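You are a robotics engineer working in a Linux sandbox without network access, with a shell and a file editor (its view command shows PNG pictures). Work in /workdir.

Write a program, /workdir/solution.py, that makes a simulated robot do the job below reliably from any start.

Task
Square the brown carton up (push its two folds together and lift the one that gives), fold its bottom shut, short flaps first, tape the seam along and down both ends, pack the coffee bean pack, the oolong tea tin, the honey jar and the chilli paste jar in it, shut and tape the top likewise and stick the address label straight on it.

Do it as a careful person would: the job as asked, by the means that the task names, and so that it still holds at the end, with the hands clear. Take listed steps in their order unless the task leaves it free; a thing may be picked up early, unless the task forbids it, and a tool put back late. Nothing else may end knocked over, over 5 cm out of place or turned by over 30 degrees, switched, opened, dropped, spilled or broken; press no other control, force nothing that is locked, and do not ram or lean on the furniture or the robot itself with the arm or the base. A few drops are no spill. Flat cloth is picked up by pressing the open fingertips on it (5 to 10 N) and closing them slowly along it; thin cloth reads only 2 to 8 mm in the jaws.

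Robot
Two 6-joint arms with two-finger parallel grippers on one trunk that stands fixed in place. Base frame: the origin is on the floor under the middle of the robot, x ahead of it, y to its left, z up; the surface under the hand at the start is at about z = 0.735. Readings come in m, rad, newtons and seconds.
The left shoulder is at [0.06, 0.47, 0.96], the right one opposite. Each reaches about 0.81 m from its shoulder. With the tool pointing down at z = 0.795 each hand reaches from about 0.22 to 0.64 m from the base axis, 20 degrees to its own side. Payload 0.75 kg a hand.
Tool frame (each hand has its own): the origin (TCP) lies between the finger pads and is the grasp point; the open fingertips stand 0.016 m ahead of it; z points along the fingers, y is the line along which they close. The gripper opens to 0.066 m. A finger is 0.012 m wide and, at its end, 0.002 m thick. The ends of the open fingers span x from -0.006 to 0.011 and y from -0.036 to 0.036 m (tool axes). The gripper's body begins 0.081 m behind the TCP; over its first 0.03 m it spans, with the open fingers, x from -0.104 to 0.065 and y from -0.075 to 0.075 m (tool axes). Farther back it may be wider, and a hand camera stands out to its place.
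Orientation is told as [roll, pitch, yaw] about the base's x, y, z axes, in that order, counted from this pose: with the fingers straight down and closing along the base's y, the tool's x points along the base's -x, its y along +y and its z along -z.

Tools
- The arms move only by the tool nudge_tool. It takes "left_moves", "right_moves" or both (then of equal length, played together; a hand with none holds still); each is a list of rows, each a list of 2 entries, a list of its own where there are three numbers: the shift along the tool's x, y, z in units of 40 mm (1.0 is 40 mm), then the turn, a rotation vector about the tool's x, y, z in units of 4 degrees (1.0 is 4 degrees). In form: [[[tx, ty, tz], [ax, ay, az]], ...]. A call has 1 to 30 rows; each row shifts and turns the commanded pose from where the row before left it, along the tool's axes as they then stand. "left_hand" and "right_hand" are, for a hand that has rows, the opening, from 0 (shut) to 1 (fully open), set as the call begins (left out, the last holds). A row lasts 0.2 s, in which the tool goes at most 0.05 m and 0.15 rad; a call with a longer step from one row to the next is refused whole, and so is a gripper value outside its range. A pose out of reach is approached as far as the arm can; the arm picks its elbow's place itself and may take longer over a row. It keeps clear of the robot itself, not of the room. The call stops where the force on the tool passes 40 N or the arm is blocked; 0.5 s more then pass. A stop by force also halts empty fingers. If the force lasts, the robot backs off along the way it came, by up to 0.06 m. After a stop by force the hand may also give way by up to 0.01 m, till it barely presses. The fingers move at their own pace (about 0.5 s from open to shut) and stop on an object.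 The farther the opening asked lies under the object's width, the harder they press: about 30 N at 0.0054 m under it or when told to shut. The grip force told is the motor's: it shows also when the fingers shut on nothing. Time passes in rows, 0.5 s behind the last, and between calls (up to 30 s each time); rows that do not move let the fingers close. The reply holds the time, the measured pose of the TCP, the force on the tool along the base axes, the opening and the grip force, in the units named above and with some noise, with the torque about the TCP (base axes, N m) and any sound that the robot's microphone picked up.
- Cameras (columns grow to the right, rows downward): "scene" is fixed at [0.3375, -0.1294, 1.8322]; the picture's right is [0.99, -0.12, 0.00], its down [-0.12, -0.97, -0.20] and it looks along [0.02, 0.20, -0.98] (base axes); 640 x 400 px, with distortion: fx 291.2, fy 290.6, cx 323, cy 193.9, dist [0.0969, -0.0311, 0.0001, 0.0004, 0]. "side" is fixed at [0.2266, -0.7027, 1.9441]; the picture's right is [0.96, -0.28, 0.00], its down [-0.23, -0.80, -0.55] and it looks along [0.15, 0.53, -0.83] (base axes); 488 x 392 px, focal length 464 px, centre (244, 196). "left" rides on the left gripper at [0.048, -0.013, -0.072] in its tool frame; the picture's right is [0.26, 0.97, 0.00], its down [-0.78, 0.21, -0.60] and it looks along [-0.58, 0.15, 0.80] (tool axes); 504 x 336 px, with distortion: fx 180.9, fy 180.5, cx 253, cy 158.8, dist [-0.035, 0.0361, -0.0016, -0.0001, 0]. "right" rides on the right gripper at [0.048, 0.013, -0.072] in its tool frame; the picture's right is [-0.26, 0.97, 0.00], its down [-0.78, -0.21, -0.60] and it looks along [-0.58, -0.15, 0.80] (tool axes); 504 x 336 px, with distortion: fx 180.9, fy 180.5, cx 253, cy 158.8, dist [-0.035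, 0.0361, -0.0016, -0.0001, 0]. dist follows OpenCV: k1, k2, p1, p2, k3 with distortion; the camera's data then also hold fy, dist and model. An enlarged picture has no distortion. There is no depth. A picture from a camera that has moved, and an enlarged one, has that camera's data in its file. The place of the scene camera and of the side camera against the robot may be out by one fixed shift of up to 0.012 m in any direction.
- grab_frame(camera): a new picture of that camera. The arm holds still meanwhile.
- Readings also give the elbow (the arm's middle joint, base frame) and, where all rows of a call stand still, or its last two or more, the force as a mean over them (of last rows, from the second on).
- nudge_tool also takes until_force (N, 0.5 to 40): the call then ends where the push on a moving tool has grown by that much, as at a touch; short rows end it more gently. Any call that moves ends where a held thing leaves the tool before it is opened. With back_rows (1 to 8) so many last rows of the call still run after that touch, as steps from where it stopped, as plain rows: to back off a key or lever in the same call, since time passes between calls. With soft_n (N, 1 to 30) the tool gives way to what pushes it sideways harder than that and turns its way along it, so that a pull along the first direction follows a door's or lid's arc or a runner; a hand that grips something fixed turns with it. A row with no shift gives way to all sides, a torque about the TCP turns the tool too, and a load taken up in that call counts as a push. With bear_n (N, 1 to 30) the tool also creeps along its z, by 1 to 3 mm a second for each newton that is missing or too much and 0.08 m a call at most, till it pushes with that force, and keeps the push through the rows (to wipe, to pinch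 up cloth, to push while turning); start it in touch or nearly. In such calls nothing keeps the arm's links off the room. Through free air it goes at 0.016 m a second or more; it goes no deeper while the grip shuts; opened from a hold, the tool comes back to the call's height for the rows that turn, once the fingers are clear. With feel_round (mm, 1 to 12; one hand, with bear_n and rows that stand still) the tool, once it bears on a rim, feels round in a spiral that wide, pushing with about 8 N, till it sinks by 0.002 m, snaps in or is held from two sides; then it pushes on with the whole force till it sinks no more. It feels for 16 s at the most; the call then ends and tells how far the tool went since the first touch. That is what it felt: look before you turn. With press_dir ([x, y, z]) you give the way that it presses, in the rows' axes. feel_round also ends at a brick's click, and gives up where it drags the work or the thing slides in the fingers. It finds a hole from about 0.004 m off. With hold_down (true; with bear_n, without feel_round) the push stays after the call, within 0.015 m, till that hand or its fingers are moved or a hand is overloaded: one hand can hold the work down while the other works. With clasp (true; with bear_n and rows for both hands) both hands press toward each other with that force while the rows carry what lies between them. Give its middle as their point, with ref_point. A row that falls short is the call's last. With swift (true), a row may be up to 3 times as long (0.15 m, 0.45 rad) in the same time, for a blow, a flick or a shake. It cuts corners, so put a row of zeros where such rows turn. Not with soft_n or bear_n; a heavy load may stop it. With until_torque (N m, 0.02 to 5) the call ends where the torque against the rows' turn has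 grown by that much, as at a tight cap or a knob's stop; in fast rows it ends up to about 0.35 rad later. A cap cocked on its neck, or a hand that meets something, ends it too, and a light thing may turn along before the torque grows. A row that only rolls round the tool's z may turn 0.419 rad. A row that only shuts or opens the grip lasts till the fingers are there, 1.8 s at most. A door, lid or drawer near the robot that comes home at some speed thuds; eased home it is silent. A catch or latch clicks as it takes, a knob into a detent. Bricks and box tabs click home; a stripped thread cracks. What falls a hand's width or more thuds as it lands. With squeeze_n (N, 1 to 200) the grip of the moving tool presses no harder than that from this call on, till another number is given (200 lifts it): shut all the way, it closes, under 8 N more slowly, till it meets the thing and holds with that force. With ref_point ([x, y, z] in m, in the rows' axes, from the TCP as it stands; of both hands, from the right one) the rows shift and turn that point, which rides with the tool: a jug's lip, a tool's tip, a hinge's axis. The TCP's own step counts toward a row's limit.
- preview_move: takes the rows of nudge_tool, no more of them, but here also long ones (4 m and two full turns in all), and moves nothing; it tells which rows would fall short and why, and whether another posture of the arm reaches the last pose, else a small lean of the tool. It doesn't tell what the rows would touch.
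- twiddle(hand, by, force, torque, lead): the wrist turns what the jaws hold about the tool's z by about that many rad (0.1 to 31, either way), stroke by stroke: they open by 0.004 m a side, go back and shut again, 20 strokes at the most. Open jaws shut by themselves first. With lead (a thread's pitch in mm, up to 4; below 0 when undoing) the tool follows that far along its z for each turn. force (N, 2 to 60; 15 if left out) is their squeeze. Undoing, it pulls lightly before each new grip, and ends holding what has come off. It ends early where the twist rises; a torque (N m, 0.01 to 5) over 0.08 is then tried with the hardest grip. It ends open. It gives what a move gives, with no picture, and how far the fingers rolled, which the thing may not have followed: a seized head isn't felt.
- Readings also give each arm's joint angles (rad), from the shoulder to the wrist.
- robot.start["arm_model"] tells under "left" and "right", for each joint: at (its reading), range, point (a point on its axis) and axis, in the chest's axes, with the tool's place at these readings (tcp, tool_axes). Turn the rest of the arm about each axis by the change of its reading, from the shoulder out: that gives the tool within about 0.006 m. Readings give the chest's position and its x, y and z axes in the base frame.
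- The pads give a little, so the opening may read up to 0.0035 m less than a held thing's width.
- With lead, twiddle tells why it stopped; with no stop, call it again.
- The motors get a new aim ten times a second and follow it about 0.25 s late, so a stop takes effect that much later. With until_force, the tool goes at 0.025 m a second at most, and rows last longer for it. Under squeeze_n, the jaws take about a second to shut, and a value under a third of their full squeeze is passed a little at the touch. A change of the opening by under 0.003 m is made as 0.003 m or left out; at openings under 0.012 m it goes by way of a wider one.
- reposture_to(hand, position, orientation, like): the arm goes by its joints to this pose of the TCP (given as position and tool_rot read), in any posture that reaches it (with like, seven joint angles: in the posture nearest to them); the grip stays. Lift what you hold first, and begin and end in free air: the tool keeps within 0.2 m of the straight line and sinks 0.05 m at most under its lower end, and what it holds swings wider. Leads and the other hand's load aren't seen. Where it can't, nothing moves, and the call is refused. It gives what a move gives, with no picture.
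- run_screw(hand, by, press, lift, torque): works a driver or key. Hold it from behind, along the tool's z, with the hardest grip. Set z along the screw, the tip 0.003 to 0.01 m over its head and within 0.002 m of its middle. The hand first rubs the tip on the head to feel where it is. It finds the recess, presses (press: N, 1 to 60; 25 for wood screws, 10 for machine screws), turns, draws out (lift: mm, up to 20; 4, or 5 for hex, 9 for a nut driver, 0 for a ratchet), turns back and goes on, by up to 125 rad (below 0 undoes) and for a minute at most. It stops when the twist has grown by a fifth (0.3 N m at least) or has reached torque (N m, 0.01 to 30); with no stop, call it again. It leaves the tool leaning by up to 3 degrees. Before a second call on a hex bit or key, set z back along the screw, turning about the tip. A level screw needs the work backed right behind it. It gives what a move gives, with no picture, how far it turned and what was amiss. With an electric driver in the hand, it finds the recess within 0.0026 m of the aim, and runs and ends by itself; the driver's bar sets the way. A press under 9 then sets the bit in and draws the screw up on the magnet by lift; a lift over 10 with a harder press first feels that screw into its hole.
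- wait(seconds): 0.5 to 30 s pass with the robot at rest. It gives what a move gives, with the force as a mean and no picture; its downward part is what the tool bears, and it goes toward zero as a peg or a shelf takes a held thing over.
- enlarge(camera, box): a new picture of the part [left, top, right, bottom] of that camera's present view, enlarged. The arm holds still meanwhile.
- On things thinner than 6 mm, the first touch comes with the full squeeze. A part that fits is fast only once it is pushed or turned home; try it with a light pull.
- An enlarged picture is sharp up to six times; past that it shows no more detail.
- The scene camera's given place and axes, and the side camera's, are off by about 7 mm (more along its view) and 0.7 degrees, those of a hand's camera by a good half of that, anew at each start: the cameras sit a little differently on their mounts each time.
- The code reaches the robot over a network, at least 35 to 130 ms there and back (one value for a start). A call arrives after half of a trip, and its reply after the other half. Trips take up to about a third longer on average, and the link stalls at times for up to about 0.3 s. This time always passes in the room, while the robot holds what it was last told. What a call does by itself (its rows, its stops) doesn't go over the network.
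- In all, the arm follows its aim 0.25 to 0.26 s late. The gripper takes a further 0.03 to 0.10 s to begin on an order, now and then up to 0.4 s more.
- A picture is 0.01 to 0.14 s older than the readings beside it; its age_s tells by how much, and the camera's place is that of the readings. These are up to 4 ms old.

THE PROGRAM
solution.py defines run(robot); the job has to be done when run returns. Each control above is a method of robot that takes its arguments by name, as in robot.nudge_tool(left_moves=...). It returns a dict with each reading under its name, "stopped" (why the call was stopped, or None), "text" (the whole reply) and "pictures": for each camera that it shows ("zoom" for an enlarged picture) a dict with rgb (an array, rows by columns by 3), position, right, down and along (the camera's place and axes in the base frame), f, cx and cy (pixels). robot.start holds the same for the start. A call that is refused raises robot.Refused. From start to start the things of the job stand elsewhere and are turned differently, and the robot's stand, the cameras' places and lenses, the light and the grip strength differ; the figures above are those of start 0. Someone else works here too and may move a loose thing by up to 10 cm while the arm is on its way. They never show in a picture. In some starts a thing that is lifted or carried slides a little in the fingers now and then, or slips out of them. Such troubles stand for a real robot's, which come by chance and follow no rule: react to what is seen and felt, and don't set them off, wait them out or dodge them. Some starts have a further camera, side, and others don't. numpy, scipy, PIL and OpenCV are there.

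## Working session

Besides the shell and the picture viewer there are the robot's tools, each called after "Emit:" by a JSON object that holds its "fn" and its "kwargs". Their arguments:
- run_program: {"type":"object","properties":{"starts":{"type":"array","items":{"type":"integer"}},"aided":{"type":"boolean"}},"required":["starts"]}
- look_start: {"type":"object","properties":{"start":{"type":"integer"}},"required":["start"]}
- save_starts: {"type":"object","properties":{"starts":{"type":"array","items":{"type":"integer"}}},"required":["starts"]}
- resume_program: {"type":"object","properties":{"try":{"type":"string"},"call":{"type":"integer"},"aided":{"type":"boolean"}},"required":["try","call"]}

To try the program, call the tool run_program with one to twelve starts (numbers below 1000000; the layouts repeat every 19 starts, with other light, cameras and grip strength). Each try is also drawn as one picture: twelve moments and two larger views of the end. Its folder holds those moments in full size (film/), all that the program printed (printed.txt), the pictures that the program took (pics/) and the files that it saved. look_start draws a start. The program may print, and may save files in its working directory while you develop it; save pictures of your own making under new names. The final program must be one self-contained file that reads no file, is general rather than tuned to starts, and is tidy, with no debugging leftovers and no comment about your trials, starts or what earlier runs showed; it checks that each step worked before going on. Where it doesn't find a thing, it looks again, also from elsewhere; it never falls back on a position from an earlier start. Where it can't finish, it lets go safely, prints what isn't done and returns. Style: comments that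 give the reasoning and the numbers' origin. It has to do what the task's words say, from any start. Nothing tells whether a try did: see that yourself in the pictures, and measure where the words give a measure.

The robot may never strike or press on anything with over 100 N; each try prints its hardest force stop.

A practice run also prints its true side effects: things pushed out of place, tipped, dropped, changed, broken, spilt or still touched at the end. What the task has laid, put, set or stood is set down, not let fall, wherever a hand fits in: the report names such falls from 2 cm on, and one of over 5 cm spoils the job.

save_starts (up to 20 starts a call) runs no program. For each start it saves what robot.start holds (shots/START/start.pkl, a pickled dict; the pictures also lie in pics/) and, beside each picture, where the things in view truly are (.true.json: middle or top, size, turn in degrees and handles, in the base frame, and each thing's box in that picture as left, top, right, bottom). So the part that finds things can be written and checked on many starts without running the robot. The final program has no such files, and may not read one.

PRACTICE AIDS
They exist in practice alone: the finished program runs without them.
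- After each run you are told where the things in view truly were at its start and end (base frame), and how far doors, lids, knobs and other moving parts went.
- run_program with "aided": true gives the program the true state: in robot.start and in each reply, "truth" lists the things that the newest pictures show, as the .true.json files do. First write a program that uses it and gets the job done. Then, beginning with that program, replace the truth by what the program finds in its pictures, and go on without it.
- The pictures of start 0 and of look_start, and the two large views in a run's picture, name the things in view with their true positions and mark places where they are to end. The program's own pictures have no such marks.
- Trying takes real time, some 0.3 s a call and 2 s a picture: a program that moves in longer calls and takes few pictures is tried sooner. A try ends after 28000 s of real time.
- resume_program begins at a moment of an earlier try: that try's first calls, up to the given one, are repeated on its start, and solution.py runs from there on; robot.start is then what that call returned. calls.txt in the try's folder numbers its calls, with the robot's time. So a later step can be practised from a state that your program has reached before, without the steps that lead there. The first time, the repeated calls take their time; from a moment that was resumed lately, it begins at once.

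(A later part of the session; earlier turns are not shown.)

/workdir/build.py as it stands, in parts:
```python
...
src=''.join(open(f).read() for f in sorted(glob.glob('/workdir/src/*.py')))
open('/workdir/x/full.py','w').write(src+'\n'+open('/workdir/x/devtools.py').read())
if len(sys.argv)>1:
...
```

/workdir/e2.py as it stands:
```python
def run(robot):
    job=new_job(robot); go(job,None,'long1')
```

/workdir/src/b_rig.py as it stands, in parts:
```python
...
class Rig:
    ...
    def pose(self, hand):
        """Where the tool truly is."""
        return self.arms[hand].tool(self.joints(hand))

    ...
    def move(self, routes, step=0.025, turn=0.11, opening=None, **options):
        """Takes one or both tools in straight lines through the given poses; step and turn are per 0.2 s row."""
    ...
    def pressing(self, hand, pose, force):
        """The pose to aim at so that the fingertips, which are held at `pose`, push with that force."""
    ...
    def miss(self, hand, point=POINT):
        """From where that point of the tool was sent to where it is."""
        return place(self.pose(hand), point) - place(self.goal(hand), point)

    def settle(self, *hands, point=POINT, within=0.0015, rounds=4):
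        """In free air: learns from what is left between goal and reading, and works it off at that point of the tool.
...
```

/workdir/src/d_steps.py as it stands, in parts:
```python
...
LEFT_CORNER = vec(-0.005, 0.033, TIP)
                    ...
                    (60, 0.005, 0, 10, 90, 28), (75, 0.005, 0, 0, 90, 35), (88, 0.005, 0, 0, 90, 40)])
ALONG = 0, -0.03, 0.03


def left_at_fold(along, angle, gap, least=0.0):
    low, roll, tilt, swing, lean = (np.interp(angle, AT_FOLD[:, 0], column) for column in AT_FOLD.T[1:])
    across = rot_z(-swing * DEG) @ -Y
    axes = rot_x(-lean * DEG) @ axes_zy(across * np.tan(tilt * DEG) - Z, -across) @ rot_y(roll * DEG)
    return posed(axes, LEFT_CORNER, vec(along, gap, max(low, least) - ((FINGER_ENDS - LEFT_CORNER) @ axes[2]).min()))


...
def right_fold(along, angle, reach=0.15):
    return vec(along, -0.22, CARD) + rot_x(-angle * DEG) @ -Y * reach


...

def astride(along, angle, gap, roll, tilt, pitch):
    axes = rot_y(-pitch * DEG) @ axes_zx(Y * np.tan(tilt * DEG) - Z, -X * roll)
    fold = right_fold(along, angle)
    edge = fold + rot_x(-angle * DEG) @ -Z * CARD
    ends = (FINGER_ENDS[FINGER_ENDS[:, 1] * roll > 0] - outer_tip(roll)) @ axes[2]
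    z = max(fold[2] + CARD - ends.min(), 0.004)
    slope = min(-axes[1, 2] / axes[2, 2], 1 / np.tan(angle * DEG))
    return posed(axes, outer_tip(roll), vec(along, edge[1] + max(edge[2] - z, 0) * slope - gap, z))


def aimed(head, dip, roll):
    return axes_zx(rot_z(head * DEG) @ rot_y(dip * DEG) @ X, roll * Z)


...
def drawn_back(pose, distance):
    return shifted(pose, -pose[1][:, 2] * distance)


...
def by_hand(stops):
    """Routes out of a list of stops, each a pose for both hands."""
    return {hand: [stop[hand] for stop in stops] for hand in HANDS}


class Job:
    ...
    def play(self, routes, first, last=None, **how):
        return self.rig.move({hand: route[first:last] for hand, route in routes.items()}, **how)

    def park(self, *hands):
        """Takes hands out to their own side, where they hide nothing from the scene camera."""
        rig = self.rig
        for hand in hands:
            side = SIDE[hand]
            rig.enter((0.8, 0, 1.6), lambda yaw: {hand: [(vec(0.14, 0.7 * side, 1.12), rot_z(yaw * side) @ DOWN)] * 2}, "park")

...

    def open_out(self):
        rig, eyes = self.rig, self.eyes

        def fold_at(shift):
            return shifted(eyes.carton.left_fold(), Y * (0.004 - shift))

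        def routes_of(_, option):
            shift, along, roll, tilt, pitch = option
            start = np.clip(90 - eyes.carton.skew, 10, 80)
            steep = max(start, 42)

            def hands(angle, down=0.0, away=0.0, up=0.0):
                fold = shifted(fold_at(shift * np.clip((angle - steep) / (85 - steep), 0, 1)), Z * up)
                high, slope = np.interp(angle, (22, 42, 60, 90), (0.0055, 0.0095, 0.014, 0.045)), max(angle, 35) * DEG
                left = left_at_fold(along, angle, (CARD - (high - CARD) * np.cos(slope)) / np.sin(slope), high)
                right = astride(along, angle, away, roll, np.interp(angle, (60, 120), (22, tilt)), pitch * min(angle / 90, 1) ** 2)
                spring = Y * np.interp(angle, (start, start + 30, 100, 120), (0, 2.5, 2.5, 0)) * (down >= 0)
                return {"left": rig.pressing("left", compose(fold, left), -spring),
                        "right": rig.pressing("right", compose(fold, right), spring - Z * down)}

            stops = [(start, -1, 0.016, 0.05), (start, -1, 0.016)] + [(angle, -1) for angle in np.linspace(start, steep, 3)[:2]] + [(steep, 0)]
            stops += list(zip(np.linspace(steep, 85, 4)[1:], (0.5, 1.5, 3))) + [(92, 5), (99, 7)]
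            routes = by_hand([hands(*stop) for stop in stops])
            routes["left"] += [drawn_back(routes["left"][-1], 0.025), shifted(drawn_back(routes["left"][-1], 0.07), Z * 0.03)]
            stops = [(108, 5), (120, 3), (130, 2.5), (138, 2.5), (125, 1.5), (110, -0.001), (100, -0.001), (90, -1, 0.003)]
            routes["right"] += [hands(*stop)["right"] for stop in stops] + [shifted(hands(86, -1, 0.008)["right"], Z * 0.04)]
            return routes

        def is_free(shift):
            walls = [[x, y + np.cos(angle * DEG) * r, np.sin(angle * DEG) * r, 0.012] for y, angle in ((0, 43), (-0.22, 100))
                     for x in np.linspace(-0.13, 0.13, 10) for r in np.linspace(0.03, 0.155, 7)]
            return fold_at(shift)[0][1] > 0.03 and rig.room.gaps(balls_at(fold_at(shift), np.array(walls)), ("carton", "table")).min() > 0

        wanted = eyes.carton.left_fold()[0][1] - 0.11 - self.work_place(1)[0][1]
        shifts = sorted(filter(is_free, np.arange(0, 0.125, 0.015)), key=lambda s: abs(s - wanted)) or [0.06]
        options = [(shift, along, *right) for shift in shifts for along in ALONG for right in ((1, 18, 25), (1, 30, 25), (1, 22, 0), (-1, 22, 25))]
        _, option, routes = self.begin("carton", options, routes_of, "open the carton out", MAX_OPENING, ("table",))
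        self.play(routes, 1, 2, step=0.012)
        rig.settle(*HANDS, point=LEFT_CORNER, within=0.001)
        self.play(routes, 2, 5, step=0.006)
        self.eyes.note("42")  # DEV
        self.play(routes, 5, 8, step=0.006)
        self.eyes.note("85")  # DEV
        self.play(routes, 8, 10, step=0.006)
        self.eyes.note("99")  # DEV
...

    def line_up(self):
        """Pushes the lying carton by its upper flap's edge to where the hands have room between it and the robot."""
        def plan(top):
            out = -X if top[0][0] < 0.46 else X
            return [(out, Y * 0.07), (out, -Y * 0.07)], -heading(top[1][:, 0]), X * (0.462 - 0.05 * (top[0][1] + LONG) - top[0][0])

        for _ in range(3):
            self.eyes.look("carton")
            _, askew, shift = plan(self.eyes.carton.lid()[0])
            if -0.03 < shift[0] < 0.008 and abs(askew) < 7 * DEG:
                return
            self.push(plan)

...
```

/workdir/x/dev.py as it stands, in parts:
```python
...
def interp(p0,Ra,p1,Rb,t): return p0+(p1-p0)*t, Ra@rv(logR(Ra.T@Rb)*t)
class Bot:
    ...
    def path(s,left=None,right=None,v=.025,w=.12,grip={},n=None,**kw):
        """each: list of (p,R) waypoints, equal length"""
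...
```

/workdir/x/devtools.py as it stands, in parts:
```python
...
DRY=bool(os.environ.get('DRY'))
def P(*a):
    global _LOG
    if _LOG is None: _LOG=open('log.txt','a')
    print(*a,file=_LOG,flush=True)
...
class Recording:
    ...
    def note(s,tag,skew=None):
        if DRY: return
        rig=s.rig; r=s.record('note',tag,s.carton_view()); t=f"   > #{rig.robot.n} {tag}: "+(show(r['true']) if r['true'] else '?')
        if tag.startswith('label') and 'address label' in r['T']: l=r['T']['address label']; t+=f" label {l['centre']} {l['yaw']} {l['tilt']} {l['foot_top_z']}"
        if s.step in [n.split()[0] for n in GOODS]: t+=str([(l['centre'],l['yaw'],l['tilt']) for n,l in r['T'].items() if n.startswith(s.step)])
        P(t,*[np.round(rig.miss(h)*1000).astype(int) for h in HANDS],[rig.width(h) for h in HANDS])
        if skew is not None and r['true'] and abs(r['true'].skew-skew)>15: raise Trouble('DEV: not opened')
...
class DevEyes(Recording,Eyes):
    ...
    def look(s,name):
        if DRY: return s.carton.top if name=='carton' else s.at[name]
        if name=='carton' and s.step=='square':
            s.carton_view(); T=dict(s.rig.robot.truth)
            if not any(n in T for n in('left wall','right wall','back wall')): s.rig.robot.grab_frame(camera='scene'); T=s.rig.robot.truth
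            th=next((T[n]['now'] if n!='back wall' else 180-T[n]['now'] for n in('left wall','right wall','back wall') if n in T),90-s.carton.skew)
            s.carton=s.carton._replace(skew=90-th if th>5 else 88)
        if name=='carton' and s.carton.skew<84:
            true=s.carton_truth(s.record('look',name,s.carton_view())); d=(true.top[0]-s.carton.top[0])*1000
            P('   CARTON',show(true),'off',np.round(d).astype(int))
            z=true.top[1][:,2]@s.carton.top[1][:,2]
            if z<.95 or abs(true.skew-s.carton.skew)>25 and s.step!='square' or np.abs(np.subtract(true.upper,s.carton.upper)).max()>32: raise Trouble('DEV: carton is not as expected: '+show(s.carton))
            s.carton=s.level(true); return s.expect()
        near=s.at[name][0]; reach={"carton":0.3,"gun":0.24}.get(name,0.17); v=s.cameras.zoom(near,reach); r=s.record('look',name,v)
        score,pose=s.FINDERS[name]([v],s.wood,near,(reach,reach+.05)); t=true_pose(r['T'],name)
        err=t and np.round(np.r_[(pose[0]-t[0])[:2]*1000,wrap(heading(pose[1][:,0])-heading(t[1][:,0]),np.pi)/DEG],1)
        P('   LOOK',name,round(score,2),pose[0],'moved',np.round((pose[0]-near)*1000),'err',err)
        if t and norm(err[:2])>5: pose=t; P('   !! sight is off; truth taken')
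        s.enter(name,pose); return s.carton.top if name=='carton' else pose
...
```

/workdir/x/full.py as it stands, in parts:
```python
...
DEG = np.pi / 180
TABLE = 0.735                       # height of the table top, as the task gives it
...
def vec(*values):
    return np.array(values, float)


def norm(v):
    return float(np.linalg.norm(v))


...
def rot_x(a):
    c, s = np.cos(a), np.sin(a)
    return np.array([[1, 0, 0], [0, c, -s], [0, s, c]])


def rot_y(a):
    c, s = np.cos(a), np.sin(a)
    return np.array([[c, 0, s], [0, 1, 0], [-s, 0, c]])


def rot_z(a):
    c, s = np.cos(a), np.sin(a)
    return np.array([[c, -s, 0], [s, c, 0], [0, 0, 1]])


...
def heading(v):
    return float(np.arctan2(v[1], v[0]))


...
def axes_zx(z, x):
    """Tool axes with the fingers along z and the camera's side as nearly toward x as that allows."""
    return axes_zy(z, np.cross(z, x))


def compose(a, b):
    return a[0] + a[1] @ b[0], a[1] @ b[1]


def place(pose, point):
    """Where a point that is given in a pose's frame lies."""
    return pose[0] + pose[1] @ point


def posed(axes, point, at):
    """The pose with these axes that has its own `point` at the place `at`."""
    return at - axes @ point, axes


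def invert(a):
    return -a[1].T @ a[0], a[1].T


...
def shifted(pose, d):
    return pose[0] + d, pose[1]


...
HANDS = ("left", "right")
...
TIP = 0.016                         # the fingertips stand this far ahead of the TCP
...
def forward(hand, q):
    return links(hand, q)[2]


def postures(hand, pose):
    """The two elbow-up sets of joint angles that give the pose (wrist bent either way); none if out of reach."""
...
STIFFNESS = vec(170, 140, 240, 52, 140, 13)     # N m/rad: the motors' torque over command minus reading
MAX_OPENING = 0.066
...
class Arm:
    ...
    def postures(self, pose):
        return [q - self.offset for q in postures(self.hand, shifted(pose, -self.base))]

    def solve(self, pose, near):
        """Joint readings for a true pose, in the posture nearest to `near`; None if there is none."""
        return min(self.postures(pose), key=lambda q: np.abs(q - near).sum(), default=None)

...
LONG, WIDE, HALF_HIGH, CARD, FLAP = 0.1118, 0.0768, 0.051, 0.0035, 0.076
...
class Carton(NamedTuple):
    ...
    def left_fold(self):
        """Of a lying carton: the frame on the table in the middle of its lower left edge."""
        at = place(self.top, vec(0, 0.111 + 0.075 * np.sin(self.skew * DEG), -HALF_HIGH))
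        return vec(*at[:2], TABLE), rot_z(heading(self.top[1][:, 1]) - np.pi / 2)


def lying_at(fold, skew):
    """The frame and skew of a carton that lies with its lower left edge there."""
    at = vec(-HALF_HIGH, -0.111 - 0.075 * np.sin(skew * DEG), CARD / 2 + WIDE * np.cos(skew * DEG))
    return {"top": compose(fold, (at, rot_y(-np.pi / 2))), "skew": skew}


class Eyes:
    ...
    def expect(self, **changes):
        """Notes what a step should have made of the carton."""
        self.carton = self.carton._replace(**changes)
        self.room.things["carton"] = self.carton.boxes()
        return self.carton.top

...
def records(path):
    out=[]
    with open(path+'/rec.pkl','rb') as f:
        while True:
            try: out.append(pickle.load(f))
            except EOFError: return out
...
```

```bash
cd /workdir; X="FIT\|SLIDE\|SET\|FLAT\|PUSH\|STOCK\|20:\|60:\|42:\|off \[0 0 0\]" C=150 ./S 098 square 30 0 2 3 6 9
```

```text
== 0
STEP square
 CARTON [0.371 0.018 0.76 ] yaw -0.2 tilt 90 skew 72 off [7 1 0]
 > #71 85: [0.373 0.018 0.818] yaw 0.4 tilt 90 skew 24 up [0 0 5 0] [8 13 -2] [12 -8 10] [0.066, 0.066]
 > #73 99: [0.377 0.034 0.821] yaw 1.9 tilt 90 skew 11 up [0 0 3 0] [7 14 -5] [22 -8 30] [0.066, 0.0664]
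 > #76 alone: [0.362 0.079 0.772] yaw 0.7 tilt 90 skew 63 [2 0 -8] [5 2 5] [0.066, 0.066]
 CARTON [0.363 0.084 0.781] yaw 0.8 tilt 90 skew 55 off [-8 127 0]
 > #102 85: [0.362 0.04 0.767] yaw 0.3 tilt 90 skew 68 up [0 0 1 0] [-1 5 -3] [0 1 2] [0.066, 0.066]
 > #104 99: [0.362 0.041 0.767] yaw 0.5 tilt 91 skew 68 up [0 0 1 0] [-2 2 -3] [0 0 1] [0.066, 0.066]
 > #107 alone: [0.362 0.041 0.767] yaw 0.6 tilt 90 skew 68 up [0 0 1 0] [2 1 -11] [1 2 2] [0.066, 0.066]
 CARTON [0.362 0.048 0.781] yaw 0.8 tilt 90 skew 55 off [0 80 0]
 !! MOVED carton [0.015 0.011]
 CARTON [0.362 0.041 0.767] yaw 0.4 tilt 90 skew 68 up [0 0 1 0] off [0 -7 -13]
 > #138 85: [0.363 0.024 0.817] yaw 0.9 tilt 90 skew 23 up [0 0 5 0] [8 13 -3] [12 -7 9] [0.066, 0.066]
 > #140 99: [0.365 0.04 0.82 ] yaw 2.1 tilt 90 skew 9 up [0 0 4 0] [6 13 -7] [20 -7 28] [0.066, 0.0664]
 > #143 alone: [0.351 0.082 0.776] yaw 0.6 tilt 90 skew 60 up [0 0 1 0] [4 0 -7] [4 3 4] [0.066, 0.066]
 CARTON [0.352 0.085 0.781] yaw 0.8 tilt 90 skew 55 up [0 0 1 0] off [-10 122 0]
 > #170 85: [0.346 0.041 0.768] yaw -1.1 tilt 90 skew 67 up [0 0 1 0] [-1 2 -1] [0 1 0] [0.066, 0.066]
 > #172 99: [0.346 0.041 0.769] yaw -1.3 tilt 90 skew 66 up [0 0 1 0] [-1 -1 0] [0 1 0] [0.066, 0.066]
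 > #175 alone: [0.346 0.042 0.769] yaw -1.4 tilt 90 skew 66 up [0 0 1 0] [-1 -2 -6] [1 2 1] [0.066, 0.066]
 CARTON [0.346 0.049 0.781] yaw -1.2 tilt 90 skew 55 up [0 0 1 0] off [-6 80 0]
 !! MOVED carton [0.014 0.007]
 CARTON [0.346 0.042 0.769] yaw -1.3 tilt 90 skew 66 up [0 0 1 0] off [0 -7 -12]
 > #206 85: [0.347 0.024 0.817] yaw -0.7 tilt 90 skew 21 up [0 0 3 0] [7 13 -2] [10 -6 9] [0.066, 0.066]
 > #208 99: [0.349 0.041 0.818] yaw 0.1 tilt 90 skew 5 up [0 0 3 0] [6 12 -5] [16 -4 24] [0.066, 0.0664]
 > #211 alone: [0.345 0.049 0.813] yaw 0.6 tilt 90 skew 5 up [0 0 1 0] [0 -1 -6] [13 1 19] [0.066, 0.066]
 > #213 137: [0.346 0.087 0.792] yaw 0.9 tilt 90 skew -45 up [0 0 1 0] [0 0 -5] [6 6 15] [0.066, 0.0658]
 CARTON [0.342 0.02 0.813] yaw 0.8 tilt 90 skew 3 up [0 0 1 0] off [-5 -1 0]
STEP line1
 CARTON [0.398 0.012 0.811] yaw 0.3 tilt 90 skew 14 up [1 0 1 0] off [-6 -9 -2]
STEP up1
== 2
STEP square
 CHOICE squeeze the folds 0.24 (0, 0.03, 1)
 CARTON [0.369 -0.005 0.76 ] yaw -20.6 tilt 90 skew 72 off [7 -4 0]
 CHOICE open the carton out 0.18 ((0.06), 0, 1, 18, 25)
 > #104 85: [0.395 0.011 0.817] yaw -20.0 tilt 90 skew 26 up [0 0 4 0] low [1 0 0 0] [13 13 6] [8 -5 7] [0.0659, 0.0662]
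 > #106 99: [0.403 0.027 0.82 ] yaw -19.0 tilt 90 skew 11 up [0 0 3 0] low [1 0 0 0] [12 17 3] [14 -5 26] [0.0659, 0.0666]
 > #109 alone: [0.405 0.059 0.805] yaw -18.9 tilt 90 skew 34 up [0 0 3 0] low [1 0 0 0] [0 -5 -7] [5 0 2] [0.0659, 0.0659]
 CARTON [0.405 0.036 0.781] yaw -16.6 tilt 90 skew 55 off [33 87 0]
 CHOICE open the carton out 0.68 ((0.09), 0, 1, 18, 25)
 !! MOVED carton [0.012 0.01 ]
 CARTON [0.403 0.03 0.77 ] yaw -16.4 tilt 90 skew 65 up [0 0 1 0] low [1 0 0 0] off [-2 -6 -10]
 CHOICE open the carton out 0.74 ((0.09), 0, 1, 18, 25)
 > #142 85: [0.42 0.014 0.816] yaw -14.7 tilt 90 skew 26 up [0 0 2 0] low [1 0 0 0] [14 14 5] [6 -5 7] [0.0659, 0.0659]
 > #144 99: [0.427 0.031 0.819] yaw -13.9 tilt 90 skew 10 up [0 0 2 0] low [1 0 0 0] [14 18 1] [12 -4 26] [0.0659, 0.0666]
 > #147 alone: [0.427 0.062 0.805] yaw -14.2 tilt 90 skew 31 up [0 0 3 0] low [1 0 0 0] [-1 -1 -7] [4 1 4] [0.0659, 0.0659]
 CARTON [0.431 0.033 0.781] yaw -10.6 tilt 90 skew 55 up [0 0 1 0] low [1 0 0 0] off [26 83 0]
 CHOICE open the carton out 0.78 ((0.105), 0, 1, 18, 25)
 > #173 85: [0.426 0.005 0.771] yaw -12.2 tilt 90 skew 66 up [0 0 1 0] low [1 0 0 0] [0 2 -1] [0 1 0] [0.0659, 0.0659]
 > #175 99: [0.426 0.005 0.771] yaw -12.2 tilt 90 skew 66 up [0 0 1 0] low [1 0 0 0] [-2 1 -1] [1 0 1] [0.0659, 0.0659]
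 > #178 alone: [0.426 0.006 0.77 ] yaw -12.3 tilt 90 skew 66 up [0 0 1 0] low [1 0 0 0] [-2 -3 -10] [2 1 2] [0.0659, 0.0659]
 CARTON [0.428 0.013 0.781] yaw -12.6 tilt 90 skew 55 up [0 0 1 0] low [1 0 0 0] off [-4 80 0]
 !! MOVED carton [0.013 0.008]
 CARTON [0.426 0.005 0.77 ] yaw -12.2 tilt 90 skew 66 up [0 0 1 0] low [1 0 0 0] off [-1 -7 -11]
 CHOICE open the carton out 0.74 ((0.075), 0, 1, 18, 25)
 > #208 85: [0.437 0.001 0.815] yaw -11.4 tilt 90 skew 20 up [0 0 2 0] low [1 0 0 0] [10 10 2] [6 -8 7] [0.0659, 0.0659]
 > #210 99: [0.442 0.02 0.814] yaw -10.9 tilt 90 skew 2 up [0 0 2 0] low [1 0 0 0] [10 13 -1] [12 -3 20] [0.0659, 0.0662]
 > #213 alone: [0.442 0.022 0.814] yaw -10.6 tilt 90 skew 0 up [0 0 1 0] low [1 0 0 0] [0 -2 -7] [12 -1 20] [0.0659, 0.0659]
 > #215 137: [0.451 0.059 0.792] yaw -10.5 tilt 90 skew -45 up [0 0 1 0] low [1 0 0 0] [0 0 -6] [6 0 15] [0.0659, 0.0655]
 CARTON [0.437 -0.002 0.813] yaw -10.6 tilt 90 skew 3 up [0 0 1 0] low [1 0 0 0] off [-3 1 0]
STEP line1
== 3
STEP square
 CARTON [0.33 -0.055 0.76 ] yaw 4.8 tilt 90 skew 72 off [6 -2 0]
 CHOICE open the carton out 0.43 ((0.045), -0.03, 1, 18, 25)
 > #83 85: [0.327 -0.027 0.817] yaw 3.1 tilt 90 skew 25 up [0 0 6 0] [10 11 -2] [11 -10 7] [0.0659, 0.0661]
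 > #85 99: [0.329 -0.008 0.82 ] yaw 4.4 tilt 90 skew 9 up [0 0 5 0] [9 12 -8] [20 -6 25] [0.0659, 0.0666]
 > #88 alone: [0.321 0.005 0.813] yaw 5.1 tilt 93 skew 9 up [0 3 0 0] [2 -2 -9] [11 2 14] [0.0659, 0.0661]
 > #90 137: [0.315 0.063 0.805] yaw 6.1 tilt 91 skew -28 up [0 1 0 0] [2 0 -8] [5 17 38] [0.0659, 0.0659]
 CARTON [0.318 -0.024 0.813] yaw 6.8 tilt 90 skew 3 off [-6 5 0]
STEP line1
 !! MOVED carton [0.026 0.005]
 CARTON [0.321 -0.048 0.808] yaw 7.0 tilt 90 skew 22 up [0 1 1 0] off [3 -25 -5]
 CARTON [0.398 -0.038 0.806] yaw 0.1 tilt 90 skew 26 up [1 1 1 0] off [-11 4 -2]
 CARTON [0.4 -0.037 0.805] yaw -1.1 tilt 90 skew 28 up [1 1 1 0] off [-9 0 -1]
STEP up1
 CARTON [0.4 -0.038 0.805] yaw -1.1 tilt 90 skew 28 up [1 1 1 0] off [-9 1 0]
 > #147 pinched: [0.414 -0.05 0.801] yaw 2.1 tilt 90 skew 34 up [1 1 2 0] [1 -1 1] [0 1 1] [0.0, 0.0]
 > #149 air: [0.429 -0.058 0.803] yaw 7.3 tilt 90 skew 32 up [-1 1 2 0] [-1 -4 2] [1 0 -2] [0.0, 0.0]
STEP carry1
 CARTON [0.53 -0.045 0.803] yaw 7.3 tilt 90 skew -32 up [0 0 0 -6] low [1 -1 2 0] off [190 -8 -109]
TROUBLE carry1 DEV: carton is not as expected: [0.34 -0.038 0.912] yaw -1.1 tilt 0 skew 28 up [0 0 -6 -6] 
 > #154 trouble: [0.53 -0.045 0.803] yaw 7.3 tilt 90 skew -32 up [0 0 0 -6] low [1 -1 2 0] [-2 -3 -1] [-1 0 0] [0.025, 0.025]
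== 6
STEP square
 CHOICE squeeze the folds 0.98 (0.03, -0.03, 1)
 CARTON [0.347 0.13 0.76 ] yaw 12.3 tilt 90 skew 72 off [5 0 0]
 CHOICE open the carton out 0.28 ((0.105), -0.03, 1, 18, 25)
 > #106 85: [0.338 0.096 0.817] yaw 10.9 tilt 91 skew 25 up [0 0 5 0] [6 9 -3] [14 -10 8] [0.0659, 0.0662]
 > #108 99: [0.339 0.112 0.821] yaw 12.2 tilt 90 skew 12 up [0 0 4 0] [4 8 -6] [25 -9 30] [0.0659, 0.0666]
 > #111 alone: [0.31 0.153 0.772] yaw 11.3 tilt 90 skew 63 up [0 1 0 0] [4 -3 -5] [1 1 0] [0.0659, 0.0659]
 CARTON [0.309 0.158 0.781] yaw 11.3 tilt 90 skew 55 off [-36 119 0]
 CHOICE open the carton out -0.35 (0.06, -0.03, 1, 18, 25)
 > #137 85: [0.31 0.152 0.77 ] yaw 11.2 tilt 91 skew 65 up [0 1 1 0] [1 2 -1] [-1 1 0] [0.0659, 0.0659]
 > #139 99: [0.31 0.152 0.77 ] yaw 11.2 tilt 91 skew 65 up [0 1 1 0] [2 1 -1] [-1 -2 -3] [0.0659, 0.0659]
 > #142 alone: [0.31 0.152 0.77 ] yaw 11.4 tilt 90 skew 65 up [0 1 1 0] [-2 -4 -5] [-2 0 -3] [0.0659, 0.0659]
 CARTON [0.309 0.159 0.781] yaw 11.3 tilt 90 skew 55 off [0 57 0]
 CHOICE open the carton out -0.35 (0.06, -0.03, 1, 18, 25)
 !! MOVED carton [0.012 0.01 ]
 CARTON [0.31 0.152 0.77 ] yaw 11.2 tilt 91 skew 65 up [0 1 1 0] off [1 -7 -10]
 CHOICE open the carton out -0.35 (0.06, -0.03, 1, 18, 25)
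 > #174 85: [0.3 0.161 0.817] yaw 10.3 tilt 90 skew 24 up [0 0 5 0] [4 9 -3] [13 -7 10] [0.0659, 0.0662]
 > #176 99: [0.301 0.177 0.821] yaw 11.9 tilt 90 skew 11 up [0 0 3 0] [1 7 -3] [23 -7 32] [0.0659, 0.0666]
 > #179 alone: [0.292 0.189 0.812] yaw 12.3 tilt 94 skew 10 up [0 4 1 0] [0 -5 -5] [10 0 20] [0.0659, 0.0662]
 > #181 137: [0.278 0.246 0.807] yaw 12.5 tilt 94 skew -24 up [-1 4 7 0] [0 -4 -3] [-1 12 43] [0.0659, 0.0659]
 CARTON [0.289 0.158 0.813] yaw 10.3 tilt 90 skew 3 up [0 1 1 0] off [-9 -2 0]
STEP line1
 CHOICE move the carton -0.18 (55, (1, 1))
 !! MOVED carton [0.019 0.003]
 CARTON [0.292 0.139 0.81 ] yaw 10.1 tilt 90 skew 18 up [-1 1 1 0] low [0 0 1 0] off [3 -18 -3]
 CHOICE move the carton 0.3 (55, (1, 1))
 CARTON [0.389 0.157 0.807] yaw 0.6 tilt 90 skew 24 up [1 1 1 0] low [0 0 1 0] off [-10 8 -3]
 CARTON [0.391 0.157 0.807] yaw -0.3 tilt 90 skew 24 up [1 1 1 0] low [0 0 1 0] off [-8 0 0]
STEP up1
== 9
STEP square
 CARTON [0.421 -0.032 0.76 ] yaw 3.1 tilt 90 skew 72 off [3 1 0]
 > #82 85: [0.42 -0.015 0.817] yaw 1.8 tilt 90 skew 26 up [0 0 5 0] [13 12 3] [10 -9 8] [0.0659, 0.0659]
 > #84 99: [0.423 0. 0.821] yaw 3.2 tilt 90 skew 14 up [0 0 4 0] [11 13 -2] [21 -11 28] [0.0659, 0.0666]
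 > #87 alone: [0.409 0.045 0.771] yaw 1.3 tilt 90 skew 65 up [0 1 1 0] [3 0 -7] [3 3 3] [0.0659, 0.0656]
 CARTON [0.409 0.052 0.781] yaw 1.1 tilt 90 skew 55 off [-11 130 0]
 CHOICE open the carton out -0.4 None
WHY open the carton out -1.48 ((0.12), 0.03, 1, 18, 25) | left slack 0.39 @4/18 coffee -18@7 b14 honey 12@2 b13 tray 1@2 b1
TROUBLE square there is no room or reach to open the carton out
 > #101 trouble: ? [2 2 -5] [-5 -3 -9] [0.0659, 0.0656]
```

```bash
cd /workdir && cat > x/k18.py <<'E'
import sys; sys.path.insert(0,'/workdir/x')
from full import *
for run in sys.argv[1:]:
  for r in records('runs/'+run):
    if r['kind']=='note' and r['name'] in('42','85','99','alone','137') and r['true']:
        c=r['true']; R=c.top[1]; yaw=heading(R[:,1])-np.pi/2
        tilt=np.arcsin(R[2,1])/DEG
        fold=place(c.top,vec(-WIDE*np.cos(c.skew*DEG)-CARD/2,.111+.075*np.sin(c.skew*DEG),-HALF_HIGH))
        F=invert((vec(*fold[:2],TABLE),rot_z(yaw))); f=lambda p:np.round(place(F,p)*1000).astype(int)
        L,Rt=r['tools']['left'],r['tools']['right']
        print(r['name'],'theta',round(90-c.skew),'left up',round(tilt,1),'foldz',f(fold)[2],'L',f(place(L,vec(0,.033,TIP))),f(place(L,vec(0,-.033,TIP))),'R out',f(place(Rt,vec(0,-.033,TIP))),'in',f(place(Rt,vec(0,.033,TIP))))
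E
python3 x/k18.py 098_start0 098_start3 098_start16
```

```text
42 theta 39 left up -0.0 foldz 2 L [-1 -2 12] [-61  -6  40] R out [   1 -333   84] in [  -1 -272  108]
85 theta 66 left up -4.3 foldz 1 L [  6 -10  44] [-60 -11  44] R out [   4 -267  141] in [  -2 -205  163]
99 theta 79 left up -4.2 foldz 0 L [ 5  0 46] [-61   0  46] R out [   4 -238  149] in [   0 -176  172]
alone theta 27 left up -0.4 foldz -1 L [-288  469  360] [-242  422  363] R out [   5 -329  125] in [  -3 -267  145]
42 theta 23 left up 0.5 foldz 3 L [-1  4 13] [-60   1  40] R out [   1 -323   86] in [  -1 -261  111]
85 theta 22 left up 0.3 foldz 2 L [ -3 -74  43] [-69 -74  42] R out [  -2 -313  134] in [ -11 -251  155]
99 theta 22 left up 0.3 foldz 3 L [ -4 -67  48] [-70 -67  48] R out [  -6 -284  122] in [ -15 -222  142]
alone theta 22 left up 0.3 foldz 2 L [-287  505  357] [-240  458  359] R out [  -5 -283  123] in [ -14 -221  143]
42 theta 40 left up 0.4 foldz 2 L [ 0 -1 11] [-59  -5  39] R out [   2 -330   83] in [   0 -268  107]
85 theta 68 left up -3.7 foldz 0 L [ 8 -8 44] [-58  -9  42] R out [   6 -264  141] in [  -1 -202  163]
99 theta 81 left up -3.4 foldz 0 L [ 5  2 44] [-61   1  44] R out [   6 -235  147] in [   1 -173  170]
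alone theta 30 left up -0.3 foldz -1 L [-275  468  361] [-229  422  363] R out [   8 -323  124] in [  -1 -261  144]
42 theta 24 left up 0.5 foldz 3 L [30 -2 13] [-30  -5  41] R out [  32 -328   84] in [  30 -266  109]
85 theta 23 left up 0.2 foldz 2 L [ 30 -73  45] [-36 -75  45] R out [  35 -309  132] in [  25 -247  153]
99 theta 24 left up -0.0 foldz 1 L [ 29 -65  51] [-37 -68  51] R out [  33 -279  120] in [  21 -217  140]
alone theta 24 left up 0.2 foldz 2 L [-298  493  361] [-250  448  364] R out [  34 -278  121] in [  22 -216  141]
42 theta 40 left up 0.4 foldz 2 L [ 0 -3 13] [-60  -6  41] R out [   2 -331   85] in [  -1 -270  109]
85 theta 69 left up -3.1 foldz 1 L [ 8 -8 45] [-58  -8  44] R out [   5 -263  141] in [  -1 -200  162]
99 theta 85 left up -2.1 foldz 0 L [ 7  3 45] [-59   3  46] R out [   5 -230  144] in [   0 -168  167]
alone theta 85 left up 0.1 foldz 0 L [-273  558  362] [-226  511  364] R out [   5 -235  139] in [   0 -173  161]
137 theta 135 left up -0.1 foldz 1 L [-272  582  363] [-225  535  365] R out [   4 -134   98] in [ -2 -72 118]
42 theta 40 left up 0.1 foldz 1 L [-33  -3  13] [-93  -7  41] R out [ -25 -332   84] in [ -28 -271  109]
85 theta 65 left up -4.1 foldz 1 L [-26 -11  44] [-92 -15  44] R out [ -23 -268  140] in [ -30 -207  162]
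99 theta 81 left up -3.9 foldz 0 L [-28   1  44] [-94  -2  44] R out [ -22 -235  147] in [ -28 -174  171]
alone theta 81 left up -0.1 foldz 2 L [-192  610  359] [-150  559  361] R out [ -29 -244  137] in [ -35 -182  160]
137 theta 118 left up 0.0 foldz 1 L [-178  601  360] [-136  550  362] R out [ -26 -166  121] in [ -34 -105  144]
42 theta 40 left up -0.1 foldz 2 L [-31  -2  12] [-91  -7  40] R out [ -28 -332   85] in [ -31 -270  109]
85 theta 66 left up -4.1 foldz 1 L [-23 -11  45] [-89 -15  45] R out [ -25 -267  139] in [ -33 -205  161]
99 theta 81 left up -3.5 foldz 0 L [-25   0  46] [-91  -4  46] R out [ -25 -236  145] in [ -31 -174  168]
alone theta 88 left up -0.0 foldz 2 L [-283  578  360] [-236  531  362] R out [ -31 -228  138] in [ -39 -166  160]
137 theta 135 left up -0.1 foldz 1 L [-265  601  361] [-219  553  363] R out [ -27 -136   97] in [-35 -73 116]
```

```bash
cd /workdir && cat > x/k19.py <<'E'
import sys; sys.path.insert(0,'/workdir/x')
from full import *
run=sys.argv[1]
M=[]
with open(f'runs/{run}/moves.pkl','rb') as f:
    while True:
        try: M.append(pickle.load(f))
        except EOFError: break
n=0
for i,(h,cmd,q,goal,way,F,T,load) in enumerate(M):
    p=forward(h,q)[0]; miss=p-forward(h,goal)[0]
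    if norm(miss)>.012 and p[2]<.95 and p[0]>.3:
        qc=min(postures(h,cmd),key=lambda x:np.abs(x-q).sum())
        tips=np.array([forward(h,q+c)[0] for c in np.eye(7,6)*1e-4]); lev=(tips[:6]-tips[6])/1e-4
        C=lev.T@(lev/STIFFNESS[:,None])
        print(i,h[0],np.round(p,2),'miss',np.round(miss*1000).astype(int),'F',np.round(F).astype(int),'est',np.round(np.linalg.solve(C,miss)).astype(int),'dq',np.round((q-goal)/DEG,1),'way',np.round(way).astype(int)); n+=1
        if n>int(sys.argv[2]): break
E
python3 x/k19.py 098_start16 22
```

```text
11 l [0.36 0.19 0.76] miss [ 7 -3  9] F [ 4 -3  3] est [3 0 5] dq [-0.2 -1.  -0.4 -0.8 -0.2  0.5] way [ 1 -1  1 -1 -1  1]
41 r [ 0.38 -0.1   0.8 ] miss [  6 -13  -6] F [  1 -11  -2] est [ 1 -9  0] dq [-1.3  0.3  0.5 -0.9  0.5 -0.2] way [ 1 -1 -1 -1  1  1]
58 l [0.35 0.14 0.79] miss [12 12 -1] F [-2 16  5] est [ 5 14  3] dq [-1.8 -0.3  0.2 -1.1 -1.   1. ] way [ 1  0 -1  1 -1 -1]
59 r [ 0.38 -0.09  0.9 ] miss [ 9 -6  7] F [ 3 -7  5] est [ 4 -6  4] dq [-1.2 -0.7 -0.2 -0.4  0.3  1.4] way [ 1 -1  1 -1 -1  1]
60 l [0.34 0.15 0.79] miss [10 13 -5] F [ 3 15 -1] est [ 6 12 -1] dq [-1.6  0.2  0.4 -0.3 -1.5  1.4] way [-1 -1  1  1  1 -1]
61 r [ 0.38 -0.06  0.9 ] miss [17 -5 24] F [ -3 -21  16] est [ 6 -7 10] dq [-1.8 -2.3 -0.5 -0.7 -0.1  2.7] way [ 1  1 -1 -1  1  1]
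64 r [0.37 0.02 0.86] miss [ 5  4 13] F [-3 -7  9] est [3 3 3] dq [ 0.  -0.7 -0.8 -1.2  0.3  0.8] way [ 1  1 -1 -1 -1  1]
153 r [0.37 0.08 0.93] miss [ 1  8 22] F [-2  0 16] est [5 9 4] dq [ 0.1 -1.3 -0.9 -0.2  0.9 -0.3] way [-1  1  1 -1  1  1]
160 l [0.42 0.11 0.93] miss [ 3  0 12] F [ 1  6 13] est [0 2 5] dq [-0.3 -0.9 -0.6  0.4 -0.6  0.4] way [ 1  1  1  1  1 -1]
```

```bash
cd /workdir; python3 - <<'E'
p='src/d_steps.py'; s=open(p).read()
a=s.index("def astride("); b=s.index("def aimed(")
s=s[:a]+'''def astride(along, angle, gap, roll, tilt, pitch):
    axes = rot_y(-pitch * DEG) @ axes_zx(Y * np.tan(tilt * DEG) - Z, -X * roll)
    fold = right_fold(along, angle)
    edge = fold + rot_x(-angle * DEG) @ -Z * CARD
    z = fold[2] + CARD - FORK * axes[2, 1] * roll + 0.006 * abs(axes[2, 0])
    slope = min(-axes[1, 2] / axes[2, 2], 1 / np.tan(angle * DEG))
    return posed(axes, vec(0, -FORK / 2 * roll, TIP), vec(along, edge[1] + max(edge[2] - z, 0) * slope - gap, z))


'''+s[b:]
s=s.replace("ALONG = 0, -0.03, 0.03\n","ALONG = 0, -0.03, 0.03\nFORK = 0.04\n")
a=s.index("    def open_out(self):"); b=s.index("        def is_free(shift):")
s=s[:a]+'''    def open_out(self):
        rig, eyes = self.rig, self.eyes

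        def fold_at(shift):
            return shifted(eyes.carton.left_fold(), Y * (0.004 - shift))

        def together(option, angle, down=-1.0, away=0.0, up=0.0):
            shift, along, roll, tilt, pitch = option
            start = np.clip(90 - eyes.carton.skew, 10, 80)
            angle, steep = max(angle, start), max(start, 42)
            fold = shifted(fold_at(shift * np.clip((angle - steep) / (85 - steep), 0, 1)), Z * up)
            high, slope = np.interp(angle, (22, 42, 60, 90), (0.0055, 0.0095, 0.014, 0.03)), max(angle, 35) * DEG
            left = left_at_fold(along, angle, (CARD - (high - CARD) * np.cos(slope)) / np.sin(slope), high)
            right = astride(along, angle, away, roll, tilt, pitch * min(angle / 90, 1) ** 2)
            spring = Y * np.interp(angle, (start, 99), (0, 4))
            return {"left": rig.pressing("left", compose(fold, left), -spring), "right": rig.pressing("right", compose(fold, right), spring - Z * down)}

        def alone(option, angle, down, more=0.0):
            shift, along, roll, tilt, pitch = option
            arc = right_fold(0, angle) - right_fold(0, 99) + Y * more - Z * (MAX_OPENING - FORK) / 2 * np.sin(tilt * DEG)
            return rig.pressing("right", compose(fold_at(shift), shifted(astride(along, 99, 0, roll, tilt, pitch), arc)), Y * 2 * (down > 2) - Z * down)

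        def back(option, more):
            way = [alone(option, *stop, more) for stop in ((122, 1.5), (110, 1), (98, 0), (90, -1))]
            return way + [shifted(way[-1], Z * 0.045)]

        def routes_of(_, option):
            stops = (0, -1, 0.016, 0.05), (0, -1, 0.016), (0,), (30,), (42, 0), (56, 0.5), (70, 1.5), (85, 3), (92, 5), (99, 7)
            routes = by_hand([together(option, *stop) for stop in stops])
            routes["left"] += [drawn_back(routes["left"][-1], 0.025), shifted(drawn_back(routes["left"][-1], 0.07), Z * 0.03)]
            routes["right"] += [alone(option, *stop) for stop in ((99, 7), (108, 5), (118, 3.5), (127, 3), (135, 3))] + back(option, 0)
            return routes

'''+s[b:]
s=s.replace("((1, 18, 25), (1, 30, 25), (1, 22, 0), (-1, 22, 25))","((1, 20, 12), (1, 20, 25), (1, 28, 25), (1, 22, 0), (-1, 22, 25))")
a=s.index('''"open the carton out", MAX_OPENING'''); a=s.index("\n",a)+1; b=s.index("    def line_up(self):")
s=s[:a]+'''        self.play(routes, 1, 2, step=0.012, opening={"right": FORK})
        rig.settle(*HANDS, point=LEFT_CORNER, within=0.001)
        self.play(routes, 2, 8, step=0.006)
        self.eyes.note("85")  # DEV
        self.play(routes, 8, 10, step=0.006)
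        self.eyes.note("99")  # DEV
        rig.move({"right": routes["right"][10]}, step=0.003, opening={"right": MAX_OPENING})
        self.eyes.note("42")  # DEV
        rig.move({"left": routes["left"][10:]}, step=0.012)
        eyes.expect(**lying_at(fold_at(option[0]), -5))
        self.park("left")
        self.eyes.note("alone")  # DEV
        if rig.miss("right")[2] < 0.005 and not DRY:
            rig.move({"right": shifted(rig.goal("right"), Z * 0.06)})
            eyes.expect(**lying_at(fold_at(option[0]), 65))
            return
        rig.move({"right": routes["right"][11:15]}, step=0.006)
        more = 0.0
        while rig.pose("right")[0][2] > alone(option, 133, 0)[0][2] and more < 0.04 and not DRY:
            self.eyes.note("137")  # DEV
            more += 0.007
            rig.move({"right": alone(option, 135, 3, more)}, step=0.005)
        P('   MORE', more, round((rig.pose("right")[0][2] - alone(option, 135, 0)[0][2]) * 1000, 1))  # DEV
        self.eyes.note("137")  # DEV
        rig.move({"right": back(option, more)}, step=0.007)
        eyes.expect(**lying_at(fold_at(option[0] - more - 0.01), 3))

'''+s[b:]
open(p,'w').write(s)
p='x/devtools.py'; s=open(p).read()
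s=s.replace('''            th=next((T[n]['now'] if n!='back wall' else 180-T[n]['now'] for n in('left wall','right wall','back wall') if n in T),90-s.carton.skew)
''','''            th=next((T[n]['now'] if n!='back wall' else 180-T[n]['now'] for n in('left wall','right wall','back wall') if n in T),90-s.carton.skew)
''')
open(p,'w').write(s)
E
./build.py e2.py; time WHY="open the" C=330 T=6 ./dry 0 1 2 3 4 5 6 7 8 9 10 11 12 13 14 15 16 17 18 | grep -v "s $"; X="FIT\|SLIDE\|SET\|FLAT\|PUSH\|STOCK\|off \[0 0 0\]" C=170 ./S 098 line1 30 0 16;  X="STOCK" C=170 ./S 098 square 14 2
```

```text
WHY open the carton out -0.02 (0.06, -0.03, 1, 20, 12) | left slack 0.22 @12/20 platfo -0@16 b10 oolong 12@4 b13
layout 2 sim 239 s cpu 4 s squeeze the folds 0.95; open the carton out -0.02; move the carton 0.9; take the far flap 0.8
layout 3 sim 237 s cpu 4 s open the carton out 0.84; take the far flap 0.8
layout 4 sim 236 s cpu 4 s take the far flap 0.8
WHY open the carton out 0.50 ((0.105), -0.03, 1, 20, 12) | left slack 0.28 @16/21 oolong 6@6 b13
layout 6 sim 241 s cpu 5 s slide the flat carton 0.87; open the carton out 0.5
layout 8 sim 246 s cpu 3 s squeeze the folds 0.92
layout 11 sim 227 s cpu 2 s take the far flap 0.8
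layout 13 sim 219 s cpu 2 s fold the near flap 0.67
layout 17 sim 236 s cpu 5 s open the carton out 0.8
== 0
STEP line1
 CARTON [0.398 0.012 0.811] yaw 0.3 tilt 90 skew 14 up [1 0 1 0] off [-6 -9 -2]
STEP up1
 > #249 pinched: [0.404 0.01 0.815] yaw -1.0 tilt 91 skew 2 up [1 1 2 -1] [1 -1 2] [1 1 1] [0.0024, 0.0024]
 > #251 air: [0.303 0.006 0.923] yaw 2.2 tilt 1 skew 3 up [1 1 0 1] [-1 -4 1] [4 -4 -3] [0.0024, 0.0024]
STEP carry1
 CARTON [0.304 0.011 0.91 ] yaw 2.2 tilt 2 skew 6 up [1 1 0 1] off [4 -1 -2]
STEP short1
 CARTON [0.408 0.018 0.912] yaw 2.0 tilt 0 skew 3 up [1 1 0 0] low [0 0 0 1] off [8 -2 0]
STEP long1
 CARTON [0.407 0.016 0.912] yaw 2.0 tilt 0 skew 3 up [-1 -2 44 43] low [0 0 0 1] off [-1 -2 0]
 > #294 forked: [0.411 0.024 0.912] yaw 0.1 tilt 0 skew 3 up [-2 -2 67 82] low [0 0 0 1] [8 6 6] [3 2 11] [0.0028, 0.0]
 > #297 right off: [0.41 0.021 0.913] yaw 0.1 tilt 1 skew 3 up [37 -2 82 105] low [1 0 0 1] [2 4 7] [0 0 -1] [0.003, 0.0]
 > #303 near shut: [0.435 0.031 0.913] yaw 6.5 tilt 0 skew 2 up [40 6 84 88] low [1 -6 0 1] [17 23 6] [-32 22 13] [0.0026, 0.0]
#313 t=429.2 l [0.432 0.115 0.92 ] e[64 54 56] r[-8.2 0. 11.6] F[-1.4 0.9 -2.3] w0.0082 25.7 q[0.31 0.46 1.42 -2.16 -1.21 1.48]
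 !! ['fold_long', 'play'] ['stopped in row 15 (left hand): the arm was blocked; the commanded pose is now the measured one']
 > #314 far shut: [0.445 0.057 0.93 ] yaw 13.9 tilt 10 skew 2 up [-3 2 48 61] low [0 1 0 1] [0 0 0] [-21 5 -17] [0.0082, 0.0]
 > #317 end: [0.413 0.054 0.977] yaw 19.4 tilt 4 skew -0 up [3 4 48 61] low [0 1 0 1] [9 9 3] [-29 11 -6] [0.013, 0.0]
== 16
STEP line1
 CARTON [0.399 0.006 0.811] yaw 1.6 tilt 90 skew 14 up [1 1 1 0] off [-6 -8 -2]
STEP up1
 > #127 pinched: [0.405 0.008 0.813] yaw 2.3 tilt 91 skew 1 up [0 1 1 1] [0 0 0] [1 2 1] [0.0025, 0.0025]
 > #129 air: [0.302 0.006 0.922] yaw 1.8 tilt 2 skew 0 up [0 1 1 -1] [0 -1 -1] [2 0 -1] [0.0022, 0.0025]
STEP carry1
 CARTON [0.303 0.006 0.91 ] yaw 2.4 tilt 2 skew 1 up [-1 1 0 0] off [3 0 -2]
STEP short1
 CARTON [0.405 0.016 0.912] yaw 0.8 tilt 0 skew 2 up [-1 1 0 0] off [5 0 0]
STEP long1
 > #171 forked: [0.403 0.014 0.912] yaw 0.6 tilt 0 skew 3 up [0 -1 76 96] [-1 -2 3] [-1 1 0] [0.0025, 0.0]
 > #174 right off: [0.407 0.014 0.914] yaw -0.0 tilt 1 skew 3 up [39 -1 87 88] low [1 0 0 0] [2 -4 6] [0 0 -7] [0.0027, 0.0]
 > #180 near shut: [0.41 0.015 0.914] yaw 0.8 tilt 1 skew 2 up [39 90 90 90] low [1 0 0 0] [4 -1 7] [1 8 22] [0.0027, 0.0]
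 > #188 far shut: [0.411 0.015 0.912] yaw 1.1 tilt 0 skew 2 up [90 90 90 90] low [0 4 0 0] [3 0 12] [2 8 22] [0.0, 0.0]
 > #191 end: [0.409 0.015 0.912] yaw 2.0 tilt 0 skew 2 up [46 52 88 88] low [0 2 0 0] [1 0 1] [0 1 2] [0.0, 0.0]
== 2
STEP square
 FIT [-0.0135]
 SLIDE [-45. -40. 0.] -18 [0.012]
 FIT [0.0065]
 SLIDE [0. 0. 0.] -15 [0.012]
 FIT [0.012]
 CHOICE squeeze the folds 0.24 (0, 0.03, 1)
 SET [1.6 -1.4] 377.7 [-1.6 0.3 0.3] [0. -0.1 0.2] [-2. 1. 0.] [-0. -0. 1.]
 FLAT 366.5 [3.3 4.7 -0.1] [1.7 -3.5 -1.1] [2. 3. 2.] [-0. -4. 2.]
 PUSH 12 1.4 365.6 [8.5 10.3 -0.1] [-3. -10.9 -6.6] [-1. 9. 4.] [-6. -10. -1.]
 PUSH 17 1.8 362.6 [11.3 14.8 -0.4] [-2.1 -13.2 -7.1] [-2. 12. 4.] [-5. -10. -2.]
 > #76 20: [0.373 -0.002 0.758] yaw -21.1 tilt 90 skew 75 up [0 0 0 0] low [1 0 0 0] [11 14 -1] [-2 -13 -8] [0.0659, 0.0659]
 > #78 60: [0.384 0.029 0.802] yaw -20.2 tilt 90 skew 34 up [0 0 0 0] low [1 0 0 0] [4 7 -3] [2 -5 -1] [0.0659, 0.0659]
 CARTON [0.369 -0.005 0.76 ] yaw -20.6 tilt 90 skew 72 off [7 -4 0]
real	0m34.912s
user	1m6.378s
sys	0m1.673s
```

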